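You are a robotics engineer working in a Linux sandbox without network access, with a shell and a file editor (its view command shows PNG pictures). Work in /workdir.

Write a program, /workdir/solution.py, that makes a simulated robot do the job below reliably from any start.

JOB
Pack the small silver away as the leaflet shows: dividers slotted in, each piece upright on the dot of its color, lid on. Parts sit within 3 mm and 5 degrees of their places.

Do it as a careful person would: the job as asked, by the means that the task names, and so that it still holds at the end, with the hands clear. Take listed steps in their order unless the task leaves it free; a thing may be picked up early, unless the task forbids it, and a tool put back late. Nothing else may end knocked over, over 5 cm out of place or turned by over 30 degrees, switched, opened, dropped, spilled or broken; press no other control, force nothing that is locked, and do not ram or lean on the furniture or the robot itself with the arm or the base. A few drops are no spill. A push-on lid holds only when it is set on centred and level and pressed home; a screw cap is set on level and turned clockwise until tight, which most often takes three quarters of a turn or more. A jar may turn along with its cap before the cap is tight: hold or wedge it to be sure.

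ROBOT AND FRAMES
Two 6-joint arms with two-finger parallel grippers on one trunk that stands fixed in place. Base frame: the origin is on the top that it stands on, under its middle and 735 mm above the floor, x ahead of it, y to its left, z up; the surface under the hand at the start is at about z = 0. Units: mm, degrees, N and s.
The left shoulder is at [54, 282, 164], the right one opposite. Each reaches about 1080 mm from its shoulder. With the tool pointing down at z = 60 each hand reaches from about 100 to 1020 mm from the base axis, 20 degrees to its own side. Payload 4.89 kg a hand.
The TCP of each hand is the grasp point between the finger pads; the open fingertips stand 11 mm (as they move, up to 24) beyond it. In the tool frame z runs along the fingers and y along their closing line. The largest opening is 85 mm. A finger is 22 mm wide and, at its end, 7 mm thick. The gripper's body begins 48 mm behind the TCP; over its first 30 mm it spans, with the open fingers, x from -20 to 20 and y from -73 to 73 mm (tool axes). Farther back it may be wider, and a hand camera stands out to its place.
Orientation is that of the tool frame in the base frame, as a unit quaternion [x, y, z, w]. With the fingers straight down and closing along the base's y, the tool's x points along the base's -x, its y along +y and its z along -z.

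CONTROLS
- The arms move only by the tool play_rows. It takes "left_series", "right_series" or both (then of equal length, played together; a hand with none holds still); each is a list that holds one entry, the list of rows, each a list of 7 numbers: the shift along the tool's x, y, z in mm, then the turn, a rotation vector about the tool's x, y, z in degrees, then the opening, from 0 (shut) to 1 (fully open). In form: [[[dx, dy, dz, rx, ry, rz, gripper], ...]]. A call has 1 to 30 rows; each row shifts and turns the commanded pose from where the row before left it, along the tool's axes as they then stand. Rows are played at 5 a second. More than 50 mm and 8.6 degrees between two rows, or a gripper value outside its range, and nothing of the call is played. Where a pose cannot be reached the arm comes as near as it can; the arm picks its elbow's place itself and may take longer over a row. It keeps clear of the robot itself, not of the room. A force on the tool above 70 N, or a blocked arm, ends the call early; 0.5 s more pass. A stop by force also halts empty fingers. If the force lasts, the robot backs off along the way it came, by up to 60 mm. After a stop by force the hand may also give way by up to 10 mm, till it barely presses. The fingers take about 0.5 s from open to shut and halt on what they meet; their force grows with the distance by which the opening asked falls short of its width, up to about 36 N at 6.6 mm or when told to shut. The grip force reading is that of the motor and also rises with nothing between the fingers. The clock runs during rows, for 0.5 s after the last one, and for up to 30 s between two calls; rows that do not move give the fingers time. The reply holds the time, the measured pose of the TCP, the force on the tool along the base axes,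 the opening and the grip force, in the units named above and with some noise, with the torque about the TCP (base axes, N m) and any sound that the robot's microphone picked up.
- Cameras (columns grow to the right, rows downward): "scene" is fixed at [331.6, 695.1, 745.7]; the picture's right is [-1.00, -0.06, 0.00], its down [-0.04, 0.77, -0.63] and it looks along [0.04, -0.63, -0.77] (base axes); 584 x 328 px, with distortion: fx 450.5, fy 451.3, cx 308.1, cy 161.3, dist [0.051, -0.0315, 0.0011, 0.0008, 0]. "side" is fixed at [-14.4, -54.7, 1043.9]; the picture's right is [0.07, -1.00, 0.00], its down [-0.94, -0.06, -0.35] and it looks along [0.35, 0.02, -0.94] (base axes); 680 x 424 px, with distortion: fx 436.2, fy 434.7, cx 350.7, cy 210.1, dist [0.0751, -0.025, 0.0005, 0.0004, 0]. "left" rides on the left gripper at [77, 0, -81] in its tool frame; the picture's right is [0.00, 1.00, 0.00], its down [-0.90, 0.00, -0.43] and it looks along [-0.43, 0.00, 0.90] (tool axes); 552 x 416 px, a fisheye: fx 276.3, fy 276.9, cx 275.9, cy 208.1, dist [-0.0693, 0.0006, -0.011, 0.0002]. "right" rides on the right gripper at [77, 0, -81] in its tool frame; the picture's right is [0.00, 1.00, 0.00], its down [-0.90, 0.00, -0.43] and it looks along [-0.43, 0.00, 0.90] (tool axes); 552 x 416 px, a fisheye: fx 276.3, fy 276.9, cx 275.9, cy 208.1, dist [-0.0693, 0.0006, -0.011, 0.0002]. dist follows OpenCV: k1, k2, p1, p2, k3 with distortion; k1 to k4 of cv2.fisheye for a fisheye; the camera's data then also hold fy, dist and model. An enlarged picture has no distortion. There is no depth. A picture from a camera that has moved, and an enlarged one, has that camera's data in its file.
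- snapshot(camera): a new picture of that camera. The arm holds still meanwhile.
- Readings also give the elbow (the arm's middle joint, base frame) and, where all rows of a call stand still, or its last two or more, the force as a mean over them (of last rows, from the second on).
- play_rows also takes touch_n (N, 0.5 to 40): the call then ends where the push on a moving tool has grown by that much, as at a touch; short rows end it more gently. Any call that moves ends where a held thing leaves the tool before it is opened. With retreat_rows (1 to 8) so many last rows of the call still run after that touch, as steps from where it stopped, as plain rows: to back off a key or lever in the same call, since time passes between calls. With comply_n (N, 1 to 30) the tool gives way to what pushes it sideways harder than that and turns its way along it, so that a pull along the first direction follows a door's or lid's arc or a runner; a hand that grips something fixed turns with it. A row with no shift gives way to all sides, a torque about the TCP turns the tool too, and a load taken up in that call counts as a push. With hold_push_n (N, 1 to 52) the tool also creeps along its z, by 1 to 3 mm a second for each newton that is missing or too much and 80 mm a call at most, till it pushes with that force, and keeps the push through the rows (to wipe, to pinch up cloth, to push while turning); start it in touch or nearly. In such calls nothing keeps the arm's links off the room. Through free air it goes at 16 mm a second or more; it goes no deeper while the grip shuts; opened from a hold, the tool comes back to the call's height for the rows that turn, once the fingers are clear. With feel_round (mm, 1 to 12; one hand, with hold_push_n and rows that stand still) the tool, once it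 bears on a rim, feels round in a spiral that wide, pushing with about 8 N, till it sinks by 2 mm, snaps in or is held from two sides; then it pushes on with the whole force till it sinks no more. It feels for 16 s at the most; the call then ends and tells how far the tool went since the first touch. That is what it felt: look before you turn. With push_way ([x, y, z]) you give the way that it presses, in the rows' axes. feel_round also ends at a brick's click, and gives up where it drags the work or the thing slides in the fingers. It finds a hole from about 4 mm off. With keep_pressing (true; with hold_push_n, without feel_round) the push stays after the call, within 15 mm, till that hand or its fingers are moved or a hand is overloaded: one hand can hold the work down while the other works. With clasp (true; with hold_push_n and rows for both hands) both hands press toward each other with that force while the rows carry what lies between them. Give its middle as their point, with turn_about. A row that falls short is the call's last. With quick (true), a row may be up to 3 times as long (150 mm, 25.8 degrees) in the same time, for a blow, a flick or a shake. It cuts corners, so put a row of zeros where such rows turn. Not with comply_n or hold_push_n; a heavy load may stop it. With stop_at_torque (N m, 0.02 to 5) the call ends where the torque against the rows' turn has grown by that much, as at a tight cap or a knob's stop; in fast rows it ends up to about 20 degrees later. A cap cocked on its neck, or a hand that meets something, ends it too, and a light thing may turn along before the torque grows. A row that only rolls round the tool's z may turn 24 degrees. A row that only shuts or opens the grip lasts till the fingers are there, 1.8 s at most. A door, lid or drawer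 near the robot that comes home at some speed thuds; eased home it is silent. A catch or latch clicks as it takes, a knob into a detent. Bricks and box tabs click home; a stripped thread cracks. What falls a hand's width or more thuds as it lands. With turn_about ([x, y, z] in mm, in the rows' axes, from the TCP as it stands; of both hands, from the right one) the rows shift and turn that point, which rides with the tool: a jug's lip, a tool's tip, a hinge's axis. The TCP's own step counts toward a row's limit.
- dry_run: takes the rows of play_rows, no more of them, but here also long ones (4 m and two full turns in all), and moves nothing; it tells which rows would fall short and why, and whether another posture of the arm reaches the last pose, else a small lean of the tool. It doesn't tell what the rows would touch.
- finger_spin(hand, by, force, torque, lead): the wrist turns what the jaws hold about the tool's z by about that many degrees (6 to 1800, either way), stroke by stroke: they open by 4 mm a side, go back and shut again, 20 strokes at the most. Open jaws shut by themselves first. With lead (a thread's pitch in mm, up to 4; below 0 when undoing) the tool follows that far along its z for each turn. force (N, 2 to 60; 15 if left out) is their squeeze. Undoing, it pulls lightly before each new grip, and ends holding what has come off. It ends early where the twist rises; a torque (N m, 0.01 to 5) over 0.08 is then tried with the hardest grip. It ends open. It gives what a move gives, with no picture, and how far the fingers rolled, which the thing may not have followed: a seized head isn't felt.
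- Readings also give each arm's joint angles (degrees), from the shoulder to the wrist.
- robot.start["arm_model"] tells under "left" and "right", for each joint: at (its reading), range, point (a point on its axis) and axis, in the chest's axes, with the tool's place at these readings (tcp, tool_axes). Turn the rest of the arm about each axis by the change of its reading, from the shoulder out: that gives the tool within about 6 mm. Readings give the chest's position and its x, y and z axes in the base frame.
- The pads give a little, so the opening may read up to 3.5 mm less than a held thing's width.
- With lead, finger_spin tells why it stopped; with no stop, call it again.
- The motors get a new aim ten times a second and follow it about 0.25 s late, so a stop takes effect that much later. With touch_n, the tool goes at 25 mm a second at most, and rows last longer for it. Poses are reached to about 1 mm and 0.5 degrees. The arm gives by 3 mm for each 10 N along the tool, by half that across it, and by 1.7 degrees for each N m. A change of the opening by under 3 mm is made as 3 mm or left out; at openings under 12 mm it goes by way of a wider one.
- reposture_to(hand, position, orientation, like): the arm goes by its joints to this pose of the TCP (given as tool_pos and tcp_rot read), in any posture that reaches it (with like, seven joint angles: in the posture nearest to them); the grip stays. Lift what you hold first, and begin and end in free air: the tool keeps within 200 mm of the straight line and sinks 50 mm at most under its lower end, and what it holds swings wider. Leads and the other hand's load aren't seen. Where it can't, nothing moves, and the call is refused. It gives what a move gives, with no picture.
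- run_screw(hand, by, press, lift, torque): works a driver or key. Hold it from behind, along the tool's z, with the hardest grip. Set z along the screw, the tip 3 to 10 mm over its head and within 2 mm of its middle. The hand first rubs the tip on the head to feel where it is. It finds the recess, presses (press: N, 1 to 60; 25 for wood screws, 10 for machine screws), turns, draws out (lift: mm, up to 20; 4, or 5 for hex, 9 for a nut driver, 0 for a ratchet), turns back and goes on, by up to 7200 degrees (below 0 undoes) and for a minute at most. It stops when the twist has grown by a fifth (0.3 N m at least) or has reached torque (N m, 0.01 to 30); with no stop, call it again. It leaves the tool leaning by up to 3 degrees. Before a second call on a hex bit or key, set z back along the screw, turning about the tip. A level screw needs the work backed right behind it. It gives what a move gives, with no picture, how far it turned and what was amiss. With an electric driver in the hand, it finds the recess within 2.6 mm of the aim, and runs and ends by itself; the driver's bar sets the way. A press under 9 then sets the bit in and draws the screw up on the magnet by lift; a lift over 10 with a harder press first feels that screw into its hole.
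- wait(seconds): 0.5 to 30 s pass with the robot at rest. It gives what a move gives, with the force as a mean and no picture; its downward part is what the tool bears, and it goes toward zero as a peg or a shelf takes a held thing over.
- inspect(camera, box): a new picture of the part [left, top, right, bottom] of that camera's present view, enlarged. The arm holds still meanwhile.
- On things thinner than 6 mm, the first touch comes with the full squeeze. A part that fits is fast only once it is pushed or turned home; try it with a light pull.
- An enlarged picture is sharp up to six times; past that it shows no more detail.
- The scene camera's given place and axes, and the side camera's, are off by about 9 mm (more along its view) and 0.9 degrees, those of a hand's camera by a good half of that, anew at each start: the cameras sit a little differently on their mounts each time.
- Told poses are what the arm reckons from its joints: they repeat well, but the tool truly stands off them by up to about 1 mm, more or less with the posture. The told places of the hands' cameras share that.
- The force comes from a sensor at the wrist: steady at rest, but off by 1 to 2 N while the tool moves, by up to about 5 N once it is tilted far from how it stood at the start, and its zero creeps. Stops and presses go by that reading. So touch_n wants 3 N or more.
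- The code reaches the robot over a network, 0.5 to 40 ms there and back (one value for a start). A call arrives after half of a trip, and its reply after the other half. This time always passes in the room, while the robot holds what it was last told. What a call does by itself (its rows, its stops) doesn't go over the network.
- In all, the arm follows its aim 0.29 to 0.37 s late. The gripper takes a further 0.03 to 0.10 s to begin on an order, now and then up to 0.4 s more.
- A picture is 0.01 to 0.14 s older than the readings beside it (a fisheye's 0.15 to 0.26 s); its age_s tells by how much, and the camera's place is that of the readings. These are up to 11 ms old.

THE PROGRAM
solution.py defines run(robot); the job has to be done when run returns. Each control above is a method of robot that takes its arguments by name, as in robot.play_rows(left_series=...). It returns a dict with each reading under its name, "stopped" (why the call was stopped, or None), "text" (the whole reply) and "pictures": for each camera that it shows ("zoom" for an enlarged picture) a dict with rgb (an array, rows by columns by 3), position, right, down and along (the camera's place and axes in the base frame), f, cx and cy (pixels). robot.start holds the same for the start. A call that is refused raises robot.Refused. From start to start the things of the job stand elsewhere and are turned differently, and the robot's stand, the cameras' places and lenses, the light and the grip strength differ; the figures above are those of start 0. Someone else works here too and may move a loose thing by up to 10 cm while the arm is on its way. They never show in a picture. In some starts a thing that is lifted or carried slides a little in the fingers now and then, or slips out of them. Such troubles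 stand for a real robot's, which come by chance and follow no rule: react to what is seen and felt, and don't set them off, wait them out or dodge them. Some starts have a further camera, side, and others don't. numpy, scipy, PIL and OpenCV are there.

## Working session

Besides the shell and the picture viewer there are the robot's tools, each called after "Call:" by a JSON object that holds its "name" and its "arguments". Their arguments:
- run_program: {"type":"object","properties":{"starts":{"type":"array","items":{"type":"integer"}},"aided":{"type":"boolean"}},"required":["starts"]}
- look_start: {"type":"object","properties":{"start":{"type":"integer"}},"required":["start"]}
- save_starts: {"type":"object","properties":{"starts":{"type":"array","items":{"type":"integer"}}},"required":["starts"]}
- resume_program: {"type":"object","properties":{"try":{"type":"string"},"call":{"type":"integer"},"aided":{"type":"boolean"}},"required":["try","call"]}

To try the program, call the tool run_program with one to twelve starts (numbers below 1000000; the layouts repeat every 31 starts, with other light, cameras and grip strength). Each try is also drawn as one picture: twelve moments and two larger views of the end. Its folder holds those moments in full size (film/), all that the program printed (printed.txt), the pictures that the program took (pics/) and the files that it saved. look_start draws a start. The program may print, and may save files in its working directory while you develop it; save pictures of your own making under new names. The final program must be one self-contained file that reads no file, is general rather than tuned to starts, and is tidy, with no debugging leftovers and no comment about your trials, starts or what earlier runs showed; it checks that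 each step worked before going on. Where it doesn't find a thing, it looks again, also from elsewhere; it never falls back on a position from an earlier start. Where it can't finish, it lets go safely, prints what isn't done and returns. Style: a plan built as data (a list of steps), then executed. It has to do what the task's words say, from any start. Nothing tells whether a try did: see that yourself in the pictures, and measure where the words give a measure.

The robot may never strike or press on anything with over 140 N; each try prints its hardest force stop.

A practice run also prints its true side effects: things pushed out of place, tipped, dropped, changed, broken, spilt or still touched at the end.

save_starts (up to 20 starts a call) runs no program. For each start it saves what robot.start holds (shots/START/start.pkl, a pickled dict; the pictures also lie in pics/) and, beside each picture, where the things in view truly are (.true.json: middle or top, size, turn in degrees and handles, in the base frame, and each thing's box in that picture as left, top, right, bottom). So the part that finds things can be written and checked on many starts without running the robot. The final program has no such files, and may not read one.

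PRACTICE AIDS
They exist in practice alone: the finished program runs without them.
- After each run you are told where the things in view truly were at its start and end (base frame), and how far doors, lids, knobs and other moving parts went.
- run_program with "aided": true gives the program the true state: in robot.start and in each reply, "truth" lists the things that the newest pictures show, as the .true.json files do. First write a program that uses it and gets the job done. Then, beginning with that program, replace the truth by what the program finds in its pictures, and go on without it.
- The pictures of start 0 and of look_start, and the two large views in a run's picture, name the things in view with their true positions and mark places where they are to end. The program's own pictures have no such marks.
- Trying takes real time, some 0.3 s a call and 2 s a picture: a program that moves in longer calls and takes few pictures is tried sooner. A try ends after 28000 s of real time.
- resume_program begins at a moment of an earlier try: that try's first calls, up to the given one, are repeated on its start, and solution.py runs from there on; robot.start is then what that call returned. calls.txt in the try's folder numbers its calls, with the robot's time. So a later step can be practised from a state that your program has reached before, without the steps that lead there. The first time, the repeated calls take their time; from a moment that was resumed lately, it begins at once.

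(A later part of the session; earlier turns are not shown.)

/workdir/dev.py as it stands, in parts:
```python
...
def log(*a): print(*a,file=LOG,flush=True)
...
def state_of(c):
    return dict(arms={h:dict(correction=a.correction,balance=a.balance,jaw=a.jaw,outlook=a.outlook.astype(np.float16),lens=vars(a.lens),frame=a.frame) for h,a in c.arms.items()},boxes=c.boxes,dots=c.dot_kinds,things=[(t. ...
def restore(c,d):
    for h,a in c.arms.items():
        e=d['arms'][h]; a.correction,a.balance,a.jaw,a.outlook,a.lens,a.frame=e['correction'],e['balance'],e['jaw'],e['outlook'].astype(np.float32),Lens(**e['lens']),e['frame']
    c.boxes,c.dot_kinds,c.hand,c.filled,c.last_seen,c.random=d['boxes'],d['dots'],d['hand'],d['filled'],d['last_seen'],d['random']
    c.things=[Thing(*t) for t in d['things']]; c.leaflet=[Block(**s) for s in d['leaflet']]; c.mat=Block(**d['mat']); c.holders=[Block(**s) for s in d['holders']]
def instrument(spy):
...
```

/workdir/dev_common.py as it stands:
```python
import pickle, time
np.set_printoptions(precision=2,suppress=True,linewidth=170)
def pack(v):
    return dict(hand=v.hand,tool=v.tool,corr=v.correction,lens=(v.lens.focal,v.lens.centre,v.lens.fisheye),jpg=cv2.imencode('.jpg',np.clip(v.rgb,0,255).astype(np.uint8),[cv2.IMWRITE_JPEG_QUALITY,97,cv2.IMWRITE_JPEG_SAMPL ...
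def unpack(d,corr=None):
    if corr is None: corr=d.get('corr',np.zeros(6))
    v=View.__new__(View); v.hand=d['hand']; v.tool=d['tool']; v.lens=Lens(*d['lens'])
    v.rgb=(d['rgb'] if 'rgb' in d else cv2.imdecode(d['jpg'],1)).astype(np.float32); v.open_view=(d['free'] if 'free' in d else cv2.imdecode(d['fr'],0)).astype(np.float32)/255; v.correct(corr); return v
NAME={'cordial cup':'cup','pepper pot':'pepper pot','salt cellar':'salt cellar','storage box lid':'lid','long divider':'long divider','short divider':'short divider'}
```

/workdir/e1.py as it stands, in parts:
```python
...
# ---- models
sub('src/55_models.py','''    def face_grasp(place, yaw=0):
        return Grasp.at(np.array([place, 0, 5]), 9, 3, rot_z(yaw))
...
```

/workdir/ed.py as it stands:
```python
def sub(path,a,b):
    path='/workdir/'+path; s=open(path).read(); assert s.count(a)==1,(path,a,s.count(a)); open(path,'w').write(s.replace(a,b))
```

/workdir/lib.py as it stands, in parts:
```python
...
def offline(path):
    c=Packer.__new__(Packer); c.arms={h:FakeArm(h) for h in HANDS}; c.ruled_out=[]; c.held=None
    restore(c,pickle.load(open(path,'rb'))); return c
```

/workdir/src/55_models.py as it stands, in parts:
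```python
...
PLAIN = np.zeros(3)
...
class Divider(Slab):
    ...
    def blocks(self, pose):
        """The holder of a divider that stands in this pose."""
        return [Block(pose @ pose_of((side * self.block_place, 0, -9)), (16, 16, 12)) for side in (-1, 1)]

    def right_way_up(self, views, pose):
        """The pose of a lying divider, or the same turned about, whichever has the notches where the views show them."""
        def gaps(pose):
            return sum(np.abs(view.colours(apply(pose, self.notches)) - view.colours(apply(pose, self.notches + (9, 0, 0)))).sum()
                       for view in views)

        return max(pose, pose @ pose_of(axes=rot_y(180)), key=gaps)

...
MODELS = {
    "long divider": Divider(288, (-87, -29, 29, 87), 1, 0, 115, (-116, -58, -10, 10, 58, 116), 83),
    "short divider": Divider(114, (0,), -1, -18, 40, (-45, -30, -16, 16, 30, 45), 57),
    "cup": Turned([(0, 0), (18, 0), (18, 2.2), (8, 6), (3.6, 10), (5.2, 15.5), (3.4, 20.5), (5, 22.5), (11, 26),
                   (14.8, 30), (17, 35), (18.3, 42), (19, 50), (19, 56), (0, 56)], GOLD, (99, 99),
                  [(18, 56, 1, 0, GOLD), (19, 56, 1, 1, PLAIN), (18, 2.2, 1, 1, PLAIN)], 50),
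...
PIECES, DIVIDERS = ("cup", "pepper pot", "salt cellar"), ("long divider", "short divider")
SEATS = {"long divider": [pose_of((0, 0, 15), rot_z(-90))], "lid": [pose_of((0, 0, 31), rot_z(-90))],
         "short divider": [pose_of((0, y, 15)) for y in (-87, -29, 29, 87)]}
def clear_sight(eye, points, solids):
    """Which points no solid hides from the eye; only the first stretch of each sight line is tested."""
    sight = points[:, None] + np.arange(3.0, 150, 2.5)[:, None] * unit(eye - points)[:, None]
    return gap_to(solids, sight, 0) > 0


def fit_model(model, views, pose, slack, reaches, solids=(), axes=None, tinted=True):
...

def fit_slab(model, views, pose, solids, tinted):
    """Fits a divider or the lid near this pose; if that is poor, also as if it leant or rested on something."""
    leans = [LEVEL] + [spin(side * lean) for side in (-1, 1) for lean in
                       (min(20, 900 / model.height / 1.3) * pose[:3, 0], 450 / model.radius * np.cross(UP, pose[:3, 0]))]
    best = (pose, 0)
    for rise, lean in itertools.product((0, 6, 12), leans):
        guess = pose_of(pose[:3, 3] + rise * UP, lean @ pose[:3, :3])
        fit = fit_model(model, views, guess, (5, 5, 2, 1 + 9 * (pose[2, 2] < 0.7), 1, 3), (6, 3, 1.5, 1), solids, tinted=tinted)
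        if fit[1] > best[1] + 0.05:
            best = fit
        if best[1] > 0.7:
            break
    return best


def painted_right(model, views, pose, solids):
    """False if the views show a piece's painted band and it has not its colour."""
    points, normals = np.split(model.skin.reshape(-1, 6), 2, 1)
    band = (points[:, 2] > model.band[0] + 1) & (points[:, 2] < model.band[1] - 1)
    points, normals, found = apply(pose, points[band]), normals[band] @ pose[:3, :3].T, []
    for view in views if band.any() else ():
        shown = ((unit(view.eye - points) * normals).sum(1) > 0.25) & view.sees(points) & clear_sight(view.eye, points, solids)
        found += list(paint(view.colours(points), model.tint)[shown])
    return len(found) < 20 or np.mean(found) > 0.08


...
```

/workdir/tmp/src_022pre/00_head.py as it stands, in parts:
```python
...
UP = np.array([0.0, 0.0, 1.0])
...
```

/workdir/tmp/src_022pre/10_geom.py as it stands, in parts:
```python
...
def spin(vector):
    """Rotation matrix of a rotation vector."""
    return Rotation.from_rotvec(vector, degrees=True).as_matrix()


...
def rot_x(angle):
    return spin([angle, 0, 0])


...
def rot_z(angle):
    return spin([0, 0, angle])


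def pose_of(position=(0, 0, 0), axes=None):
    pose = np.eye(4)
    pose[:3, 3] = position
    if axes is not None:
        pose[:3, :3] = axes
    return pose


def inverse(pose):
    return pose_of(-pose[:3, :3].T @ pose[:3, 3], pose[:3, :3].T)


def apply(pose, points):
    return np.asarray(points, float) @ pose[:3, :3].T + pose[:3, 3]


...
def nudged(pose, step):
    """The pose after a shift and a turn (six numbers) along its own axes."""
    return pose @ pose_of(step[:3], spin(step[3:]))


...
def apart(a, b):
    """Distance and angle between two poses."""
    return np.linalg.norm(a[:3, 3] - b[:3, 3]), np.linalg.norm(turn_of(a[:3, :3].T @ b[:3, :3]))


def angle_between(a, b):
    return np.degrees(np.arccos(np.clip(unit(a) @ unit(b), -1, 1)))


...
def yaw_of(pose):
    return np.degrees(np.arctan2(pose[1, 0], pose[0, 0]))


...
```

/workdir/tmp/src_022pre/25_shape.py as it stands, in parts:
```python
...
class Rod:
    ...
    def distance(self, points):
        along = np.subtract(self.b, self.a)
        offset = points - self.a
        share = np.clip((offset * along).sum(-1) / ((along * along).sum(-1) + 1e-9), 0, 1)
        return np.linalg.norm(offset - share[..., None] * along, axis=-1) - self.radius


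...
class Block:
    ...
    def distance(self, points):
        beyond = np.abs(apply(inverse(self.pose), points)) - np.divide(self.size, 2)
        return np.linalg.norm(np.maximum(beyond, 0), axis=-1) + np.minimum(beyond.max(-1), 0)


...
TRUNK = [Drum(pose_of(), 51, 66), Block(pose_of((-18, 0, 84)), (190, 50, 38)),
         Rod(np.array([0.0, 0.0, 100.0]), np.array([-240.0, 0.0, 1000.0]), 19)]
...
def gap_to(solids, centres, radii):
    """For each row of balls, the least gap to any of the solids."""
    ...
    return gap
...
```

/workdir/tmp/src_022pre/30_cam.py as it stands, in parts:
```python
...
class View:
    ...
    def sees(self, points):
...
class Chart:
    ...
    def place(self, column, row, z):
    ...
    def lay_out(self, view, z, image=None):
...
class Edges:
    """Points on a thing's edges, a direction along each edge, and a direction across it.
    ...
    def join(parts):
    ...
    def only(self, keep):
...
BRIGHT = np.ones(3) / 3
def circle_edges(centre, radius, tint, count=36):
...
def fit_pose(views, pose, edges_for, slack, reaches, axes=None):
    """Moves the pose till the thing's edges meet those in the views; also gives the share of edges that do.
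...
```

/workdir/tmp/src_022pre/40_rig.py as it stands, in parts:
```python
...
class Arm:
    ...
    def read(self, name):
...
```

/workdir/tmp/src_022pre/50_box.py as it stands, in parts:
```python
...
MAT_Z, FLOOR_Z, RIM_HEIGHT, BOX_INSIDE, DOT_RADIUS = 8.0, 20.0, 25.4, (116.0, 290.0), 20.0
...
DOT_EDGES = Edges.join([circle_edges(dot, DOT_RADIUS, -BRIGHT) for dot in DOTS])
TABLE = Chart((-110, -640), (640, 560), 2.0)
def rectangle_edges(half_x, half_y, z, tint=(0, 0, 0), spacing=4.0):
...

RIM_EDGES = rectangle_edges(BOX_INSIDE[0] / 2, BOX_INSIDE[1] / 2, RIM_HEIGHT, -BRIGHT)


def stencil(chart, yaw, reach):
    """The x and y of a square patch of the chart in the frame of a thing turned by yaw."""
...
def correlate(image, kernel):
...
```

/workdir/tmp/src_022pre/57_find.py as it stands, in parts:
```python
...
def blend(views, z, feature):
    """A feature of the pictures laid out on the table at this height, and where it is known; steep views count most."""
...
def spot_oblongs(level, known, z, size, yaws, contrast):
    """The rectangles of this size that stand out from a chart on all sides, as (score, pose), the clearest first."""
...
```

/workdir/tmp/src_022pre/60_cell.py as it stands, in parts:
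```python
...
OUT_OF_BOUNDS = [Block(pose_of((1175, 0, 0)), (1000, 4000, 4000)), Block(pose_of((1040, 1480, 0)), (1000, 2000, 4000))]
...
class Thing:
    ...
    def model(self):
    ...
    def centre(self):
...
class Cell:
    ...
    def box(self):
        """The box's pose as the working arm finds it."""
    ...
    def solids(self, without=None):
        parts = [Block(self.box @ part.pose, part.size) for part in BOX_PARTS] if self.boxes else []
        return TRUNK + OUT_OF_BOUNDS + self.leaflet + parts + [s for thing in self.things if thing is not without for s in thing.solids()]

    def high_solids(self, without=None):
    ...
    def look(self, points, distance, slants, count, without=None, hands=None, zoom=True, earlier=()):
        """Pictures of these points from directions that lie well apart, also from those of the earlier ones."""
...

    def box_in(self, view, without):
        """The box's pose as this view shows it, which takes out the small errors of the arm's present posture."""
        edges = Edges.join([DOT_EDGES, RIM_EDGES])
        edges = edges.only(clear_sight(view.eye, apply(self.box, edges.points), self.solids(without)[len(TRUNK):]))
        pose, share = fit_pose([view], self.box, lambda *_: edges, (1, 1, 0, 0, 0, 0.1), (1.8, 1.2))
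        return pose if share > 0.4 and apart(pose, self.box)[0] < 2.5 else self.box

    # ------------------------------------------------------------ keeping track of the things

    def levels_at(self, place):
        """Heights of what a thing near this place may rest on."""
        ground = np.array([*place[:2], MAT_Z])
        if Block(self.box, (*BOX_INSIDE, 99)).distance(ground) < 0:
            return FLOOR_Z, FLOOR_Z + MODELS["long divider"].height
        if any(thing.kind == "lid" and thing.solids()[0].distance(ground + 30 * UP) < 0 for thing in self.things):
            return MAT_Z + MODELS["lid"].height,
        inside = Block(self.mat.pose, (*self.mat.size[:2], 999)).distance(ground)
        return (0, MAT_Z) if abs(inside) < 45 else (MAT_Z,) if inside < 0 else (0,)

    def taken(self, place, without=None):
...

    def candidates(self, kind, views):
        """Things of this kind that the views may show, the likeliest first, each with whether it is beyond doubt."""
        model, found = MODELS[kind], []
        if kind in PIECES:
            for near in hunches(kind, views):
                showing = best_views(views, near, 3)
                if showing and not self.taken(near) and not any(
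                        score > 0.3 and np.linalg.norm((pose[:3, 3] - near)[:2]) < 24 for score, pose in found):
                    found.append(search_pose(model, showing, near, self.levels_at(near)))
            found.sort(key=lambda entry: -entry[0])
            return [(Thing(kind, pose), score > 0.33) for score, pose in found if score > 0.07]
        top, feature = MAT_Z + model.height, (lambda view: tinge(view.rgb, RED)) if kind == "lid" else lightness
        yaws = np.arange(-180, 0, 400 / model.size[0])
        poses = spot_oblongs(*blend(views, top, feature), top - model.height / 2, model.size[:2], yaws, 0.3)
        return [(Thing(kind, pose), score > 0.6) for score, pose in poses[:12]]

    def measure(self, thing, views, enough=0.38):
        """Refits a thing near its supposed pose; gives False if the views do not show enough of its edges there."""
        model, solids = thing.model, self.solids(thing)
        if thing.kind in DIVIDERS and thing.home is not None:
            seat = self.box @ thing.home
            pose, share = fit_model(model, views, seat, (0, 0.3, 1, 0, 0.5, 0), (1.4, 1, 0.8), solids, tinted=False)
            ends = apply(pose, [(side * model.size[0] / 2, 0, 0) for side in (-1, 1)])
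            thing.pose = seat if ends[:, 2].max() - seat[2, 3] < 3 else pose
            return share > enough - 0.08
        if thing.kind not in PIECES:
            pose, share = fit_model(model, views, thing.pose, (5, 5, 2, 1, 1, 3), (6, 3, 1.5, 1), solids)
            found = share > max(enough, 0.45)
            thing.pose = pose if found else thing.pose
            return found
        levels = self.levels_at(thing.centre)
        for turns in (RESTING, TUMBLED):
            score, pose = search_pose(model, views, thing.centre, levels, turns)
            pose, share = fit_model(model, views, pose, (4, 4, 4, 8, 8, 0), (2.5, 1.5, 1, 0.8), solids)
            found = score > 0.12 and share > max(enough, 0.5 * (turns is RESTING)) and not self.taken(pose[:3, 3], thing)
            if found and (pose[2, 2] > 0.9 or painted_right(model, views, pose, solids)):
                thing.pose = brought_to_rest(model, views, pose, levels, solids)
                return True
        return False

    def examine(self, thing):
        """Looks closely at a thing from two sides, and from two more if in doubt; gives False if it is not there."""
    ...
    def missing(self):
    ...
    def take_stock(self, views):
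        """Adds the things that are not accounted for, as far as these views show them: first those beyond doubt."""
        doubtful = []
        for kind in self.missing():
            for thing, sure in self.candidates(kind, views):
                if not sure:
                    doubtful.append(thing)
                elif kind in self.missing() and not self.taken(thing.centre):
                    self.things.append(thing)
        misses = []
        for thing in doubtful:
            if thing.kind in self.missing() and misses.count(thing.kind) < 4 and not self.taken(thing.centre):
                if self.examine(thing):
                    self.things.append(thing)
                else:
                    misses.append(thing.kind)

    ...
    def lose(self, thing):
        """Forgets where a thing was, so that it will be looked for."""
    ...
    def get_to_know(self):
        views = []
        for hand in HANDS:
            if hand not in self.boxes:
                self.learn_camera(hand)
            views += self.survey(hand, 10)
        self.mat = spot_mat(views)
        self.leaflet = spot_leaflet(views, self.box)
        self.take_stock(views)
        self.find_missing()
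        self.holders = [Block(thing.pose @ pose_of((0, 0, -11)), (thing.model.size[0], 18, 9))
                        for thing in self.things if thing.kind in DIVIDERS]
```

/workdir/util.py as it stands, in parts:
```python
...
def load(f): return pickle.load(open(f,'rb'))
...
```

View /workdir/tmp/a.png

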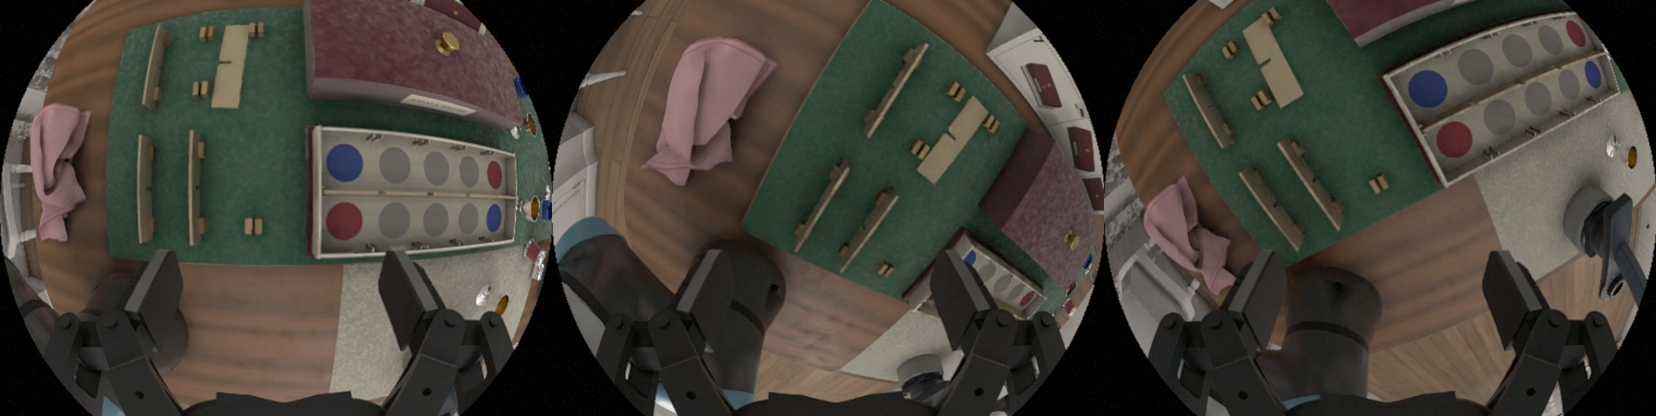

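```bash
cd /workdir && cat > e2.py <<'EOF'
from ed import sub
import re
s=open('src/55_models.py').read()
a=s.index('def fit_slab('); b=s.index('def painted_right(')
s=s[:a]+'''def fit_slab(model, views, pose, solids):
    """Fits a divider or the lid near this pose; if that is poor, also as if it leant or rested on something."""
    along, lying = pose[:3, 0], pose[2, 2] < 0.7
    turns = [(20 if lying else 11) * along, 450 / model.radius * np.cross(UP, along)]
    best = (pose, 0)
    for rise, turn in itertools.product((0, 6, 12), [0 * UP, *turns, *np.negative(turns)]):
        guess = pose_of(pose[:3, 3] + rise * UP, spin(turn) @ pose[:3, :3])
        fit = fit_model(model, views, guess, (5, 4, 4, 8, 3, 1) if lying else (5, 5, 2, 1, 1, 3), (6, 3, 1.5, 1), solids)
        if fit[1] > best[1] + 0.05:
            best = fit
        if best[1] > (0.9 if lying else 0.68):
            break
    return best


'''+s[b:]
open('src/55_models.py','w').write(s)

sub('src/50_box.py','''RIM_EDGES = rectangle_edges(BOX_INSIDE[0] / 2, BOX_INSIDE[1] / 2, RIM_HEIGHT, -BRIGHT)
''','''RIM_EDGES = rectangle_edges(BOX_INSIDE[0] / 2, BOX_INSIDE[1] / 2, RIM_HEIGHT, -BRIGHT)
BOX_EDGES = Edges.join([DOT_EDGES, RIM_EDGES])
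''')
f='src/60_cell.py'
sub(f,'''        return TRUNK + OUT_OF_BOUNDS + self.leaflet + parts + [s for thing in self.things if thing is not without for s in thing.solids()]
''','''        parts += [block for holder in self.holders for block in holder.model.blocks(holder.pose)]
        parts += [solid for thing in self.things if thing is not without for solid in thing.solids()]
        return TRUNK + OUT_OF_BOUNDS + self.leaflet + parts
''')
s=open(f).read()
a=s.index('    def box_in('); b=s.index('    # ------------------------------------------------------------ keeping track')
s=s[:a]+'''    def fit_box(self, views, guess, slack, reaches):
        """Fits the box, with what is packed in it, near this pose."""
        points = apply(self.box, BOX_EDGES.points)
        solids = [solid for solid in self.solids() if solid.distance(self.box[:3, 3]) < 200]

        def edges_for(view, now):
            return BOX_EDGES.only(clear_sight(apply(self.box @ inverse(now), view.eye), points, solids))

        return fit_pose(views, guess, edges_for, (slack, slack, 0, 0, 0, slack / 5), reaches)

    def find_box(self):
        """Looks whether the box has been moved; what is packed goes along with it."""
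        views = self.look(circle_edges(self.box[:3, 3], 180, PLAIN, 12).points, 340, (0, 14), 2, zoom=False)
        pose, share = self.fit_box(views, self.box, 1, (1.8, 1.2))
        if views and (share < 0.6 or apart(pose, self.box)[0] > 1.2):
            yaw, top = yaw_of(self.box), FLOOR_Z + RIM_HEIGHT
            spots = spot_oblongs(*blend(views, top, lightness), FLOOR_Z, (298, 124), yaw + np.arange(30, 150, 2), 0.3)
            guesses = [self.box] + [pose_of((*spot[:2, 3], self.box[2, 3]), rot_z(yaw_of(spot) - 90)) for _, spot in spots[:3]]
            moved, better = max((self.fit_box(views, guess, 8, (9, 5, 3, 1.8, 1.2)) for guess in guesses), key=lambda fit: fit[1])
            if better > max(share - 0.03, 0.5) and (np.array(apart(moved, self.box)) > (1.2, 0.5)).any():
                shift = moved @ inverse(self.box)
                self.boxes = {hand: shift @ box for hand, box in self.boxes.items()}
                for thing in self.things:
                    thing.pose = thing.pose if thing.home is None else shift @ thing.pose

'''+s[b:]
open(f,'w').write(s)
sub(f,'''    def levels_at(self, place):
        """Heights of what a thing near this place may rest on."""
        ground = np.array([*place[:2], MAT_Z])
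        if Block(self.box, (*BOX_INSIDE, 99)).distance(ground) < 0:
''','''    def beside_box(self, places):
        """How far these places lie outside the box's walls, at whatever height."""
        return Block(self.box, (*BOX_INSIDE, 999)).distance(places)

    def levels_at(self, place):
        """Heights of what a thing near this place may rest on."""
        ground = np.array([*place[:2], MAT_Z])
        if self.beside_box(place) < 0:
''')
sub(f,'''    def candidates(self, kind, views):''','''    def has_room(self, thing):
        """Whether a thing may be in its supposed place for all that is known of the others."""
        if thing.kind not in DIVIDERS:
            return thing.kind == "lid" or not self.taken(thing.centre)
        points = apply(thing.pose, np.linspace(-0.45, 0.45, 27)[:, None] * (thing.model.size[0], 0, 0))
        return (gap_to(self.solids(), points[:, None], 0) < 2.5).mean() < 0.45

    def candidates(self, kind, views):''')
sub(f,'''        poses = spot_oblongs(*blend(views, top, feature), top - model.height / 2, model.size[:2], yaws, 0.3)
        return [(Thing(kind, pose), score > 0.6) for score, pose in poses[:12]]
''','''        found = spot_oblongs(*blend(views, top, feature), top - model.height / 2, model.size[:2], yaws, 0.3)
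        if kind == "lid" or not self.holders:
            return [(Thing(kind, pose), score > 0.6) for score, pose in found[:12]]
        found += [(0.55, self.box @ seat) for seat in SEATS[kind]]
        for level in (MAT_Z, FLOOR_Z + model.height, MAT_Z + MODELS["lid"].height):
            for score, pose in spot_oblongs(*blend(views, level + 3, lightness), 0, model.size[::2], yaws, 0.3):
                found += [(score, pose @ pose_of((0, 0, ground + model.size[1] / 2), rot_x(90)))
                          for ground in self.levels_at(pose[:3, 3]) if abs(ground - level) < 10]
        return [(Thing(kind, pose), False) for _, pose in sorted(found, key=lambda entry: -entry[0])]
''')
sub(f,'''        if thing.kind in DIVIDERS and thing.home is not None:
            seat = self.box @ thing.home
            pose, share = fit_model(model, views, seat, (0, 0.3, 1, 0, 0.5, 0), (1.4, 1, 0.8), solids, tinted=False)
            ends = apply(pose, [(side * model.size[0] / 2, 0, 0) for side in (-1, 1)])
            thing.pose = seat if ends[:, 2].max() - seat[2, 3] < 3 else pose
            return share > enough - 0.08
        if thing.kind not in PIECES:
            pose, share = fit_model(model, views, thing.pose, (5, 5, 2, 1, 1, 3), (6, 3, 1.5, 1), solids)
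            found = share > max(enough, 0.45)
            thing.pose = pose if found else thing.pose
            return found
''','''        if thing.kind in DIVIDERS and thing.tilt < 45 and self.beside_box(thing.centre) < 0:
            share = fit_model(model, views, thing.pose, (0, 0.3, 1, 0, 0.5, 0), (1.4, 1, 0.8), solids, tinted=False)[1]
            return share > enough - 0.05
        if thing.kind not in PIECES:
            pose, share = fit_slab(model, views, thing.pose, solids)
            found = share > max(enough, 0.48)
            if found:
                thing.pose = model.right_way_up(views, pose) if thing.kind in DIVIDERS and thing.tilt > 45 else pose
            return found
''')
sub(f,'''                elif kind in self.missing() and not self.taken(thing.centre):''','''                elif kind in self.missing() and self.has_room(thing):''')
sub(f,'''misses.count(thing.kind) < 4 and not self.taken(thing.centre):
                if self.examine(thing):''','''misses.count(thing.kind) < 4 and self.has_room(thing):
                if self.examine(thing) and self.has_room(thing):''')
sub(f,'''        self.holders = [Block(thing.pose @ pose_of((0, 0, -11)), (thing.model.size[0], 18, 9))
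                        for thing in self.things if thing.kind in DIVIDERS]
''','''        dividers = [thing for thing in self.things if thing.kind in DIVIDERS]
        for thing in dividers:
            if not self.examine(thing):
                self.lose(thing)
        self.holders = [Thing(thing.kind, pose_of((*thing.centre[:2], MAT_Z + thing.model.height / 2), rot_z(yaw_of(thing.pose))))
                        for thing in dividers]
''')
# dev state
s=open('dev.py').read()
s=s.replace("holders=[vars(s) for s in c.holders],hand=c.hand,filled=c.filled,","holders=[(t.kind,t.pose) for t in c.holders],hand=c.hand,")
s=s.replace("c.boxes,c.dot_kinds,c.hand,c.filled,c.last_seen,c.random=d['boxes'],d['dots'],d['hand'],d['filled'],d['last_seen'],d['random']","c.boxes,c.dot_kinds,c.hand,c.last_seen,c.random=d['boxes'],d['dots'],d['hand'],d['last_seen'],d['random']")
s=s.replace("c.holders=[Block(**s) for s in d['holders']]","c.holders=[Thing(*s) if isinstance(s,tuple) else Thing(DIVIDERS[s['size'][0]<200],s['pose']@pose_of((0,0,11))) for s in d['holders']]")
open('dev.py','w').write(s)
EOF
python3 e2.py && cat > t18.py <<'EOF'
from lib import *
import time
D=pickle.load(open('runs/021_start15/stock3.pkl','rb')); views=[unpack(v) for v in D['views']]
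c=offline('runs/021_start15/state322.pkl'); restore(c,D['state'])
print([(t.kind,t.centre.round()) for t in c.things if t.kind in DIVIDERS],[(t.kind,t.centre.round()) for t in c.holders])
for kind in DIVIDERS:
    t0=time.time(); r=[t for t,_ in c.candidates(kind,views) if c.has_room(t)]; print(kind,time.time()-t0)
    for t in r[:7]:
        p=t.pose; t0=time.time(); ok=c.measure(t,views); print('  ',p[:3,3].round(),round(yaw_of(p)),round(angle_between(p[:3,2],UP)),ok,t.centre.round(1),round(yaw_of(t.pose),1),t.pose[:3,2].round(2),round(time.time()-t0,1))
c.look=lambda *a,**k: views[:1]+views[2:]
b0=dict(c.boxes); fb=c.fit_box
def f(*a):
    r=fb(*a); print('     fit',r[0][:3,3].round(1),round(yaw_of(r[0]),2),round(r[1],2)); return r
c.fit_box=f
for d,yaw in (((0,0),0),((2,1),0),((-4,5),1),((30,-50),8),((-60,70),-20)):
    c.boxes={h:nudged(b,(*d,0,0,0,yaw)) for h,b in b0.items()}; t0=time.time(); c.find_box(); print(d,yaw,c.box[:3,3].round(1),round(yaw_of(c.box),2),round(time.time()-t0,1))
EOF
python3 t18.py
```

```text
Traceback (most recent call last):
  File "/workdir/t18.py", line 4, in <module>
    c=offline('runs/021_start15/state322.pkl'); restore(c,D['state'])
  File "/workdir/lib.py", line 30, in offline
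    restore(c,pickle.load(open(path,'rb'))); return c
    ~~~~~~~^^^^^^^^^^^^^^^^^^^^^^^^^^^^^^^^
  File "<string>", line 5, in restore
TypeError: tuple indices must be integers or slices, not numpy.bool
```

```bash
cd /workdir && sed -i "s/DIVIDERS\[s\['size'\]\[0\]<200\]/DIVIDERS[int(s['size'][0]<200)]/" dev.py && python3 t18.py
```

```text
[('short divider', array([390., 378.,  23.])), ('short divider', array([240., 378.,  23.])), ('short divider', array([240., 318.,  23.])), ('short divider', array([388., 318.,  23.]))] [('long divider', array([316., 258.,  23.])), ('short divider', array([390., 378.,  23.])), ('short divider', array([240., 378.,  23.])), ('short divider', array([240., 318.,  23.])), ('short divider', array([388., 318.,  23.]))]
long divider 9.876851081848145
   [235.  47.  35.] -90 0 True [235.   47.   34.9] -90.0 [0. 0. 1.] 0.1
short divider 2.833388090133667
   [384. 284.   9.] -5 90 True [384.3 285.3   9.6] -4.7 [-0.08 -0.99 -0.1 ] 0.1
   [235. -40.  35.] 0 0 False [235.  -40.   34.9] -0.0 [0. 0. 1.] 0.1
   [235.  18.  35.] 0 0 False [235.   18.   34.9] -0.0 [0. 0. 1.] 0.1
   [235.  76.  35.] 0 0 False [235.   76.   34.9] -0.0 [0. 0. 1.] 0.1
   [235. 134.  35.] 0 0 False [235.1 134.   34.9] -0.0 [0. 0. 1.] 0.1
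   [230. 384.  10.] -1 90 True [240.8 377.8  23.2] -180.0 [-0. -0.  1.] 2.1
   [224. 140.  51.] -96 90 False [224.  140.   51.5] -95.8 [-0.99  0.1   0.  ] 1.6
     fit [236.3  47.6  19.9] 0.18 0.88
     fit [236.3  47.6  19.9] 0.17 0.88
     fit [116.8 -12.6  19.9] -0.09 0.17
     fit [116.7  19.6  19.9] -0.14 0.2
     fit [116.5 -39.   19.9] -0.21 0.2
(0, 0) 0 [236.3  47.6  19.9] 0.17 2.4
     fit [236.3  47.6  19.9] 0.18 0.88
(2, 1) 0 [237.   48.   19.9] -0.01 0.1
     fit [236.3  47.7  19.9] 0.21 0.85
     fit [236.3  47.6  19.9] 0.17 0.88
     fit [116.4 -39.2  19.9] -0.23 0.19
     fit [116.7  -1.9  19.9] -0.15 0.17
     fit [116.4 -34.2  19.9] -0.22 0.18
(-4, 5) 1 [236.3  47.6  19.9] 0.17 2.7
     fit [263.2  -4.   19.9] 7.35 0.1
     fit [263.7  -6.3  19.9] 11.82 0.09
     fit [116.7 -12.5  19.9] -0.1 0.17
     fit [116.6  16.7  19.9] -0.2 0.18
     fit [116.4 -39.6  19.9] -0.21 0.2
(30, -50) 8 [265.   -3.   19.9] 7.99 2.5
     fit [177.6 115.5  19.9] -19.1 0.12
     fit [177.4 113.9  19.9] -16.21 0.13
     fit [116.8 -12.6  19.9] -0.09 0.17
     fit [116.7  19.6  19.9] -0.14 0.2
     fit [116.5 -39.   19.9] -0.21 0.2
(-60, 70) -20 [175.  117.   19.9] -20.01 2.6
```

```bash
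cd /workdir && ls runs/021_start15 | grep -vE "^(fit|view|state|stock)" ; ls runs/021_start15/pics | tail -5; grep -E "box_in" runs/021_start15/log.txt | head; grep box_in runs/021_start4/log.txt; python3 - <<'EOF'
import pickle
import numpy as np
for r,s in (('021_start15','state134'),('021_start15','state322')):
    d=pickle.load(open(f'runs/{r}/{s}.pkl','rb')); print({h:b[:3,3].round(1) for h,b in d['boxes'].items()},d['hand'])
EOF
```

```text
calls.txt
film
film.png
log.txt
pics
printed.txt
solution.py
723_zoom.png
724_zoom.json
724_zoom.png
743_zoom.json
743_zoom.png
 box_in c162 0.1s [-0.42 -0.04  0.  ] -0.02
 box_in c242 0.1s [ 0.34 -0.11  0.  ] 0.01
 box_in c303 0.3s [0.26 0.07 0.  ] 0.02
 box_in c366 0.2s [0.07 0.04 0.  ] 0.01
 box_in c427 0.1s [0.23 0.21 0.  ] -0.00
 box_in c488 0.1s [0.24 0.28 0.  ] 0.01
 box_in c549 0.1s [0.29 0.81 0.  ] -0.01
 box_in c610 0.1s [0.14 0.64 0.  ] 0.01
 box_in c671 0.1s [0.19 0.99 0.  ] 0.01
 box_in c165 0.1s [-0.07 -0.3   0.  ] -0.02
 box_in c213 0.1s [0.11 0.1  0.  ] 0.03
 box_in c260 0.1s [ 0.02 -0.05  0.  ] 0.03
 box_in c307 0.1s [0.16 0.01 0.  ] -0.02
 box_in c354 0.1s [0.28 0.33 0.  ] -0.05
{'left': array([235.3,  47. ,  20.1]), 'right': array([235. ,  47. ,  19.9])} right
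{'left': array([235.3,  47. ,  20.1]), 'right': array([235. ,  47. ,  19.9])} right
```

```bash
cd /workdir && cat > t19.py <<'EOF'
from lib import *
import time,json
def spot_rim(view,yaws):
    colours, shown = TABLE.lay_out(view, FLOOR_Z + RIM_HEIGHT)
    pale = np.log(colours[...,1] + 10)
    pale = np.clip(pale - cv2.GaussianBlur(pale, (0, 0), 20 / TABLE.step), -0.25, 0.25) * shown
    best = (0, None)
    for yaw in yaws:
        x, y = stencil(TABLE, yaw, 175)
        out = np.maximum(np.abs(x) - 60, np.abs(y) - 147)
        inside = (out > -3) & (out < 9)
        rim = out < 3
        kernel = (rim - rim[inside].mean()) * inside
        score = correlate(pale, kernel) / np.sqrt((correlate(pale ** 2, inside) + 10) * (kernel ** 2).sum())
        row, column = np.unravel_index(score.argmax(), score.shape)
        if score[row, column] > best[0]:
            best = (score[row, column], pose_of(TABLE.place(column, row, FLOOR_Z), rot_z(yaw)))
    return best
for f in sorted(glob.glob('runs/02[01]_*/stock*.pkl')+glob.glob('runs/019_*/stock*.pkl')):
    D=pickle.load(open(f,'rb')); box=list(D['state']['boxes'].values())[0]; out=[]
    for v in D['views']:
        v=unpack(v); seen=v.sees(apply(box,RIM_EDGES.points)).mean()
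        if seen>0.8:
            s,p=spot_rim(v,np.arange(-7,8,2)); out.append(f'{seen:.1f}:{s:.2f}/{apart(p,box)[0]:.0f}/{yaw_of(p):.0f}')
    print(f,sum(t[2] is not None for t in D['state']['things']),' '.join(out))
EOF
python3 t19.py
```

```text
runs/019_start10/stock1.pkl 0 0.9:0.70/1/1 1.0:0.66/15/1 1.0:0.74/1/1 1.0:0.71/1/1 1.0:0.72/2/1
runs/019_start15/stock1.pkl 0 0.9:0.72/2/-1 1.0:0.62/13/1 1.0:0.76/2/1 1.0:0.71/2/1 1.0:0.70/1/-1
runs/019_start16/stock1.pkl 0 0.9:0.67/1/-1 1.0:0.62/13/-1 1.0:0.77/1/-1 1.0:0.71/1/-1 1.0:0.67/1/-1
runs/019_start25/stock1.pkl 0 0.9:0.71/1/-1 1.0:0.62/13/-1 1.0:0.77/1/-1 1.0:0.70/1/1 1.0:0.70/1/1
runs/019_start4/stock1.pkl 0 0.9:0.69/2/-1 1.0:0.62/15/-1 1.0:0.80/2/1 1.0:0.74/2/1 1.0:0.73/2/1
runs/019_start4/stock2.pkl 9 
runs/019_start6/stock1.pkl 0 0.8:0.64/2/1 1.0:0.61/2/-1 0.9:0.62/2/1 0.9:0.72/2/-1 1.0:0.55/2/-1
runs/019_start6/stock2.pkl 15 0.9:0.39/209/1 0.9:0.40/318/1
runs/021_start1/stock1.pkl 0 0.9:0.67/2/-1 1.0:0.77/2/1 1.0:0.71/2/1 1.0:0.74/1/1
runs/021_start14/stock1.pkl 0 0.8:0.68/9/-1 0.8:0.65/1/1 0.8:0.55/7/1 0.9:0.64/3/1 0.9:0.65/1/-1 0.9:0.47/136/-1 1.0:0.62/15/-1
runs/021_start14/stock2.pkl 13 
runs/021_start15/stock1.pkl 0 0.9:0.73/2/-1 1.0:0.76/2/-1 1.0:0.70/2/1 1.0:0.67/2/1 1.0:0.64/5/-1
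runs/021_start15/stock2.pkl 0 1.0:0.55/1/1 1.0:0.71/1/1 1.0:0.54/1/-1
runs/021_start15/stock3.pkl 0 0.9:0.66/3/1
runs/021_start30/stock1.pkl 0 0.8:0.62/1/1 1.0:0.75/1/1 0.8:0.64/1/-1 1.0:0.50/1/1 1.0:0.60/13/1
runs/021_start4/stock1.pkl 0 0.9:0.69/2/-1 0.9:0.57/15/1 1.0:0.77/2/1 1.0:0.72/2/1 1.0:0.72/2/1
runs/021_start4/stock2.pkl 7 
runs/021_start5/stock1.pkl 0 0.9:0.70/3/1 0.8:0.38/2/1 0.8:0.54/1/1 1.0:0.75/2/-1 1.0:0.71/1/-1 1.0:0.71/1/-1 1.0:0.62/5/1
runs/021_start5/stock2.pkl 1 1.0:0.63/2/-1 0.9:0.49/315/1 1.0:0.60/21/-1
runs/021_start5/stock3.pkl 4 0.8:0.35/128/-1
runs/021_start5/stock4.pkl 4 
runs/021_start5/stock5.pkl 4 1.0:0.35/672/1 1.0:0.37/346/1 1.0:0.41/323/1
runs/021_start5/stock6.pkl 4 1.0:0.28/240/-5
```

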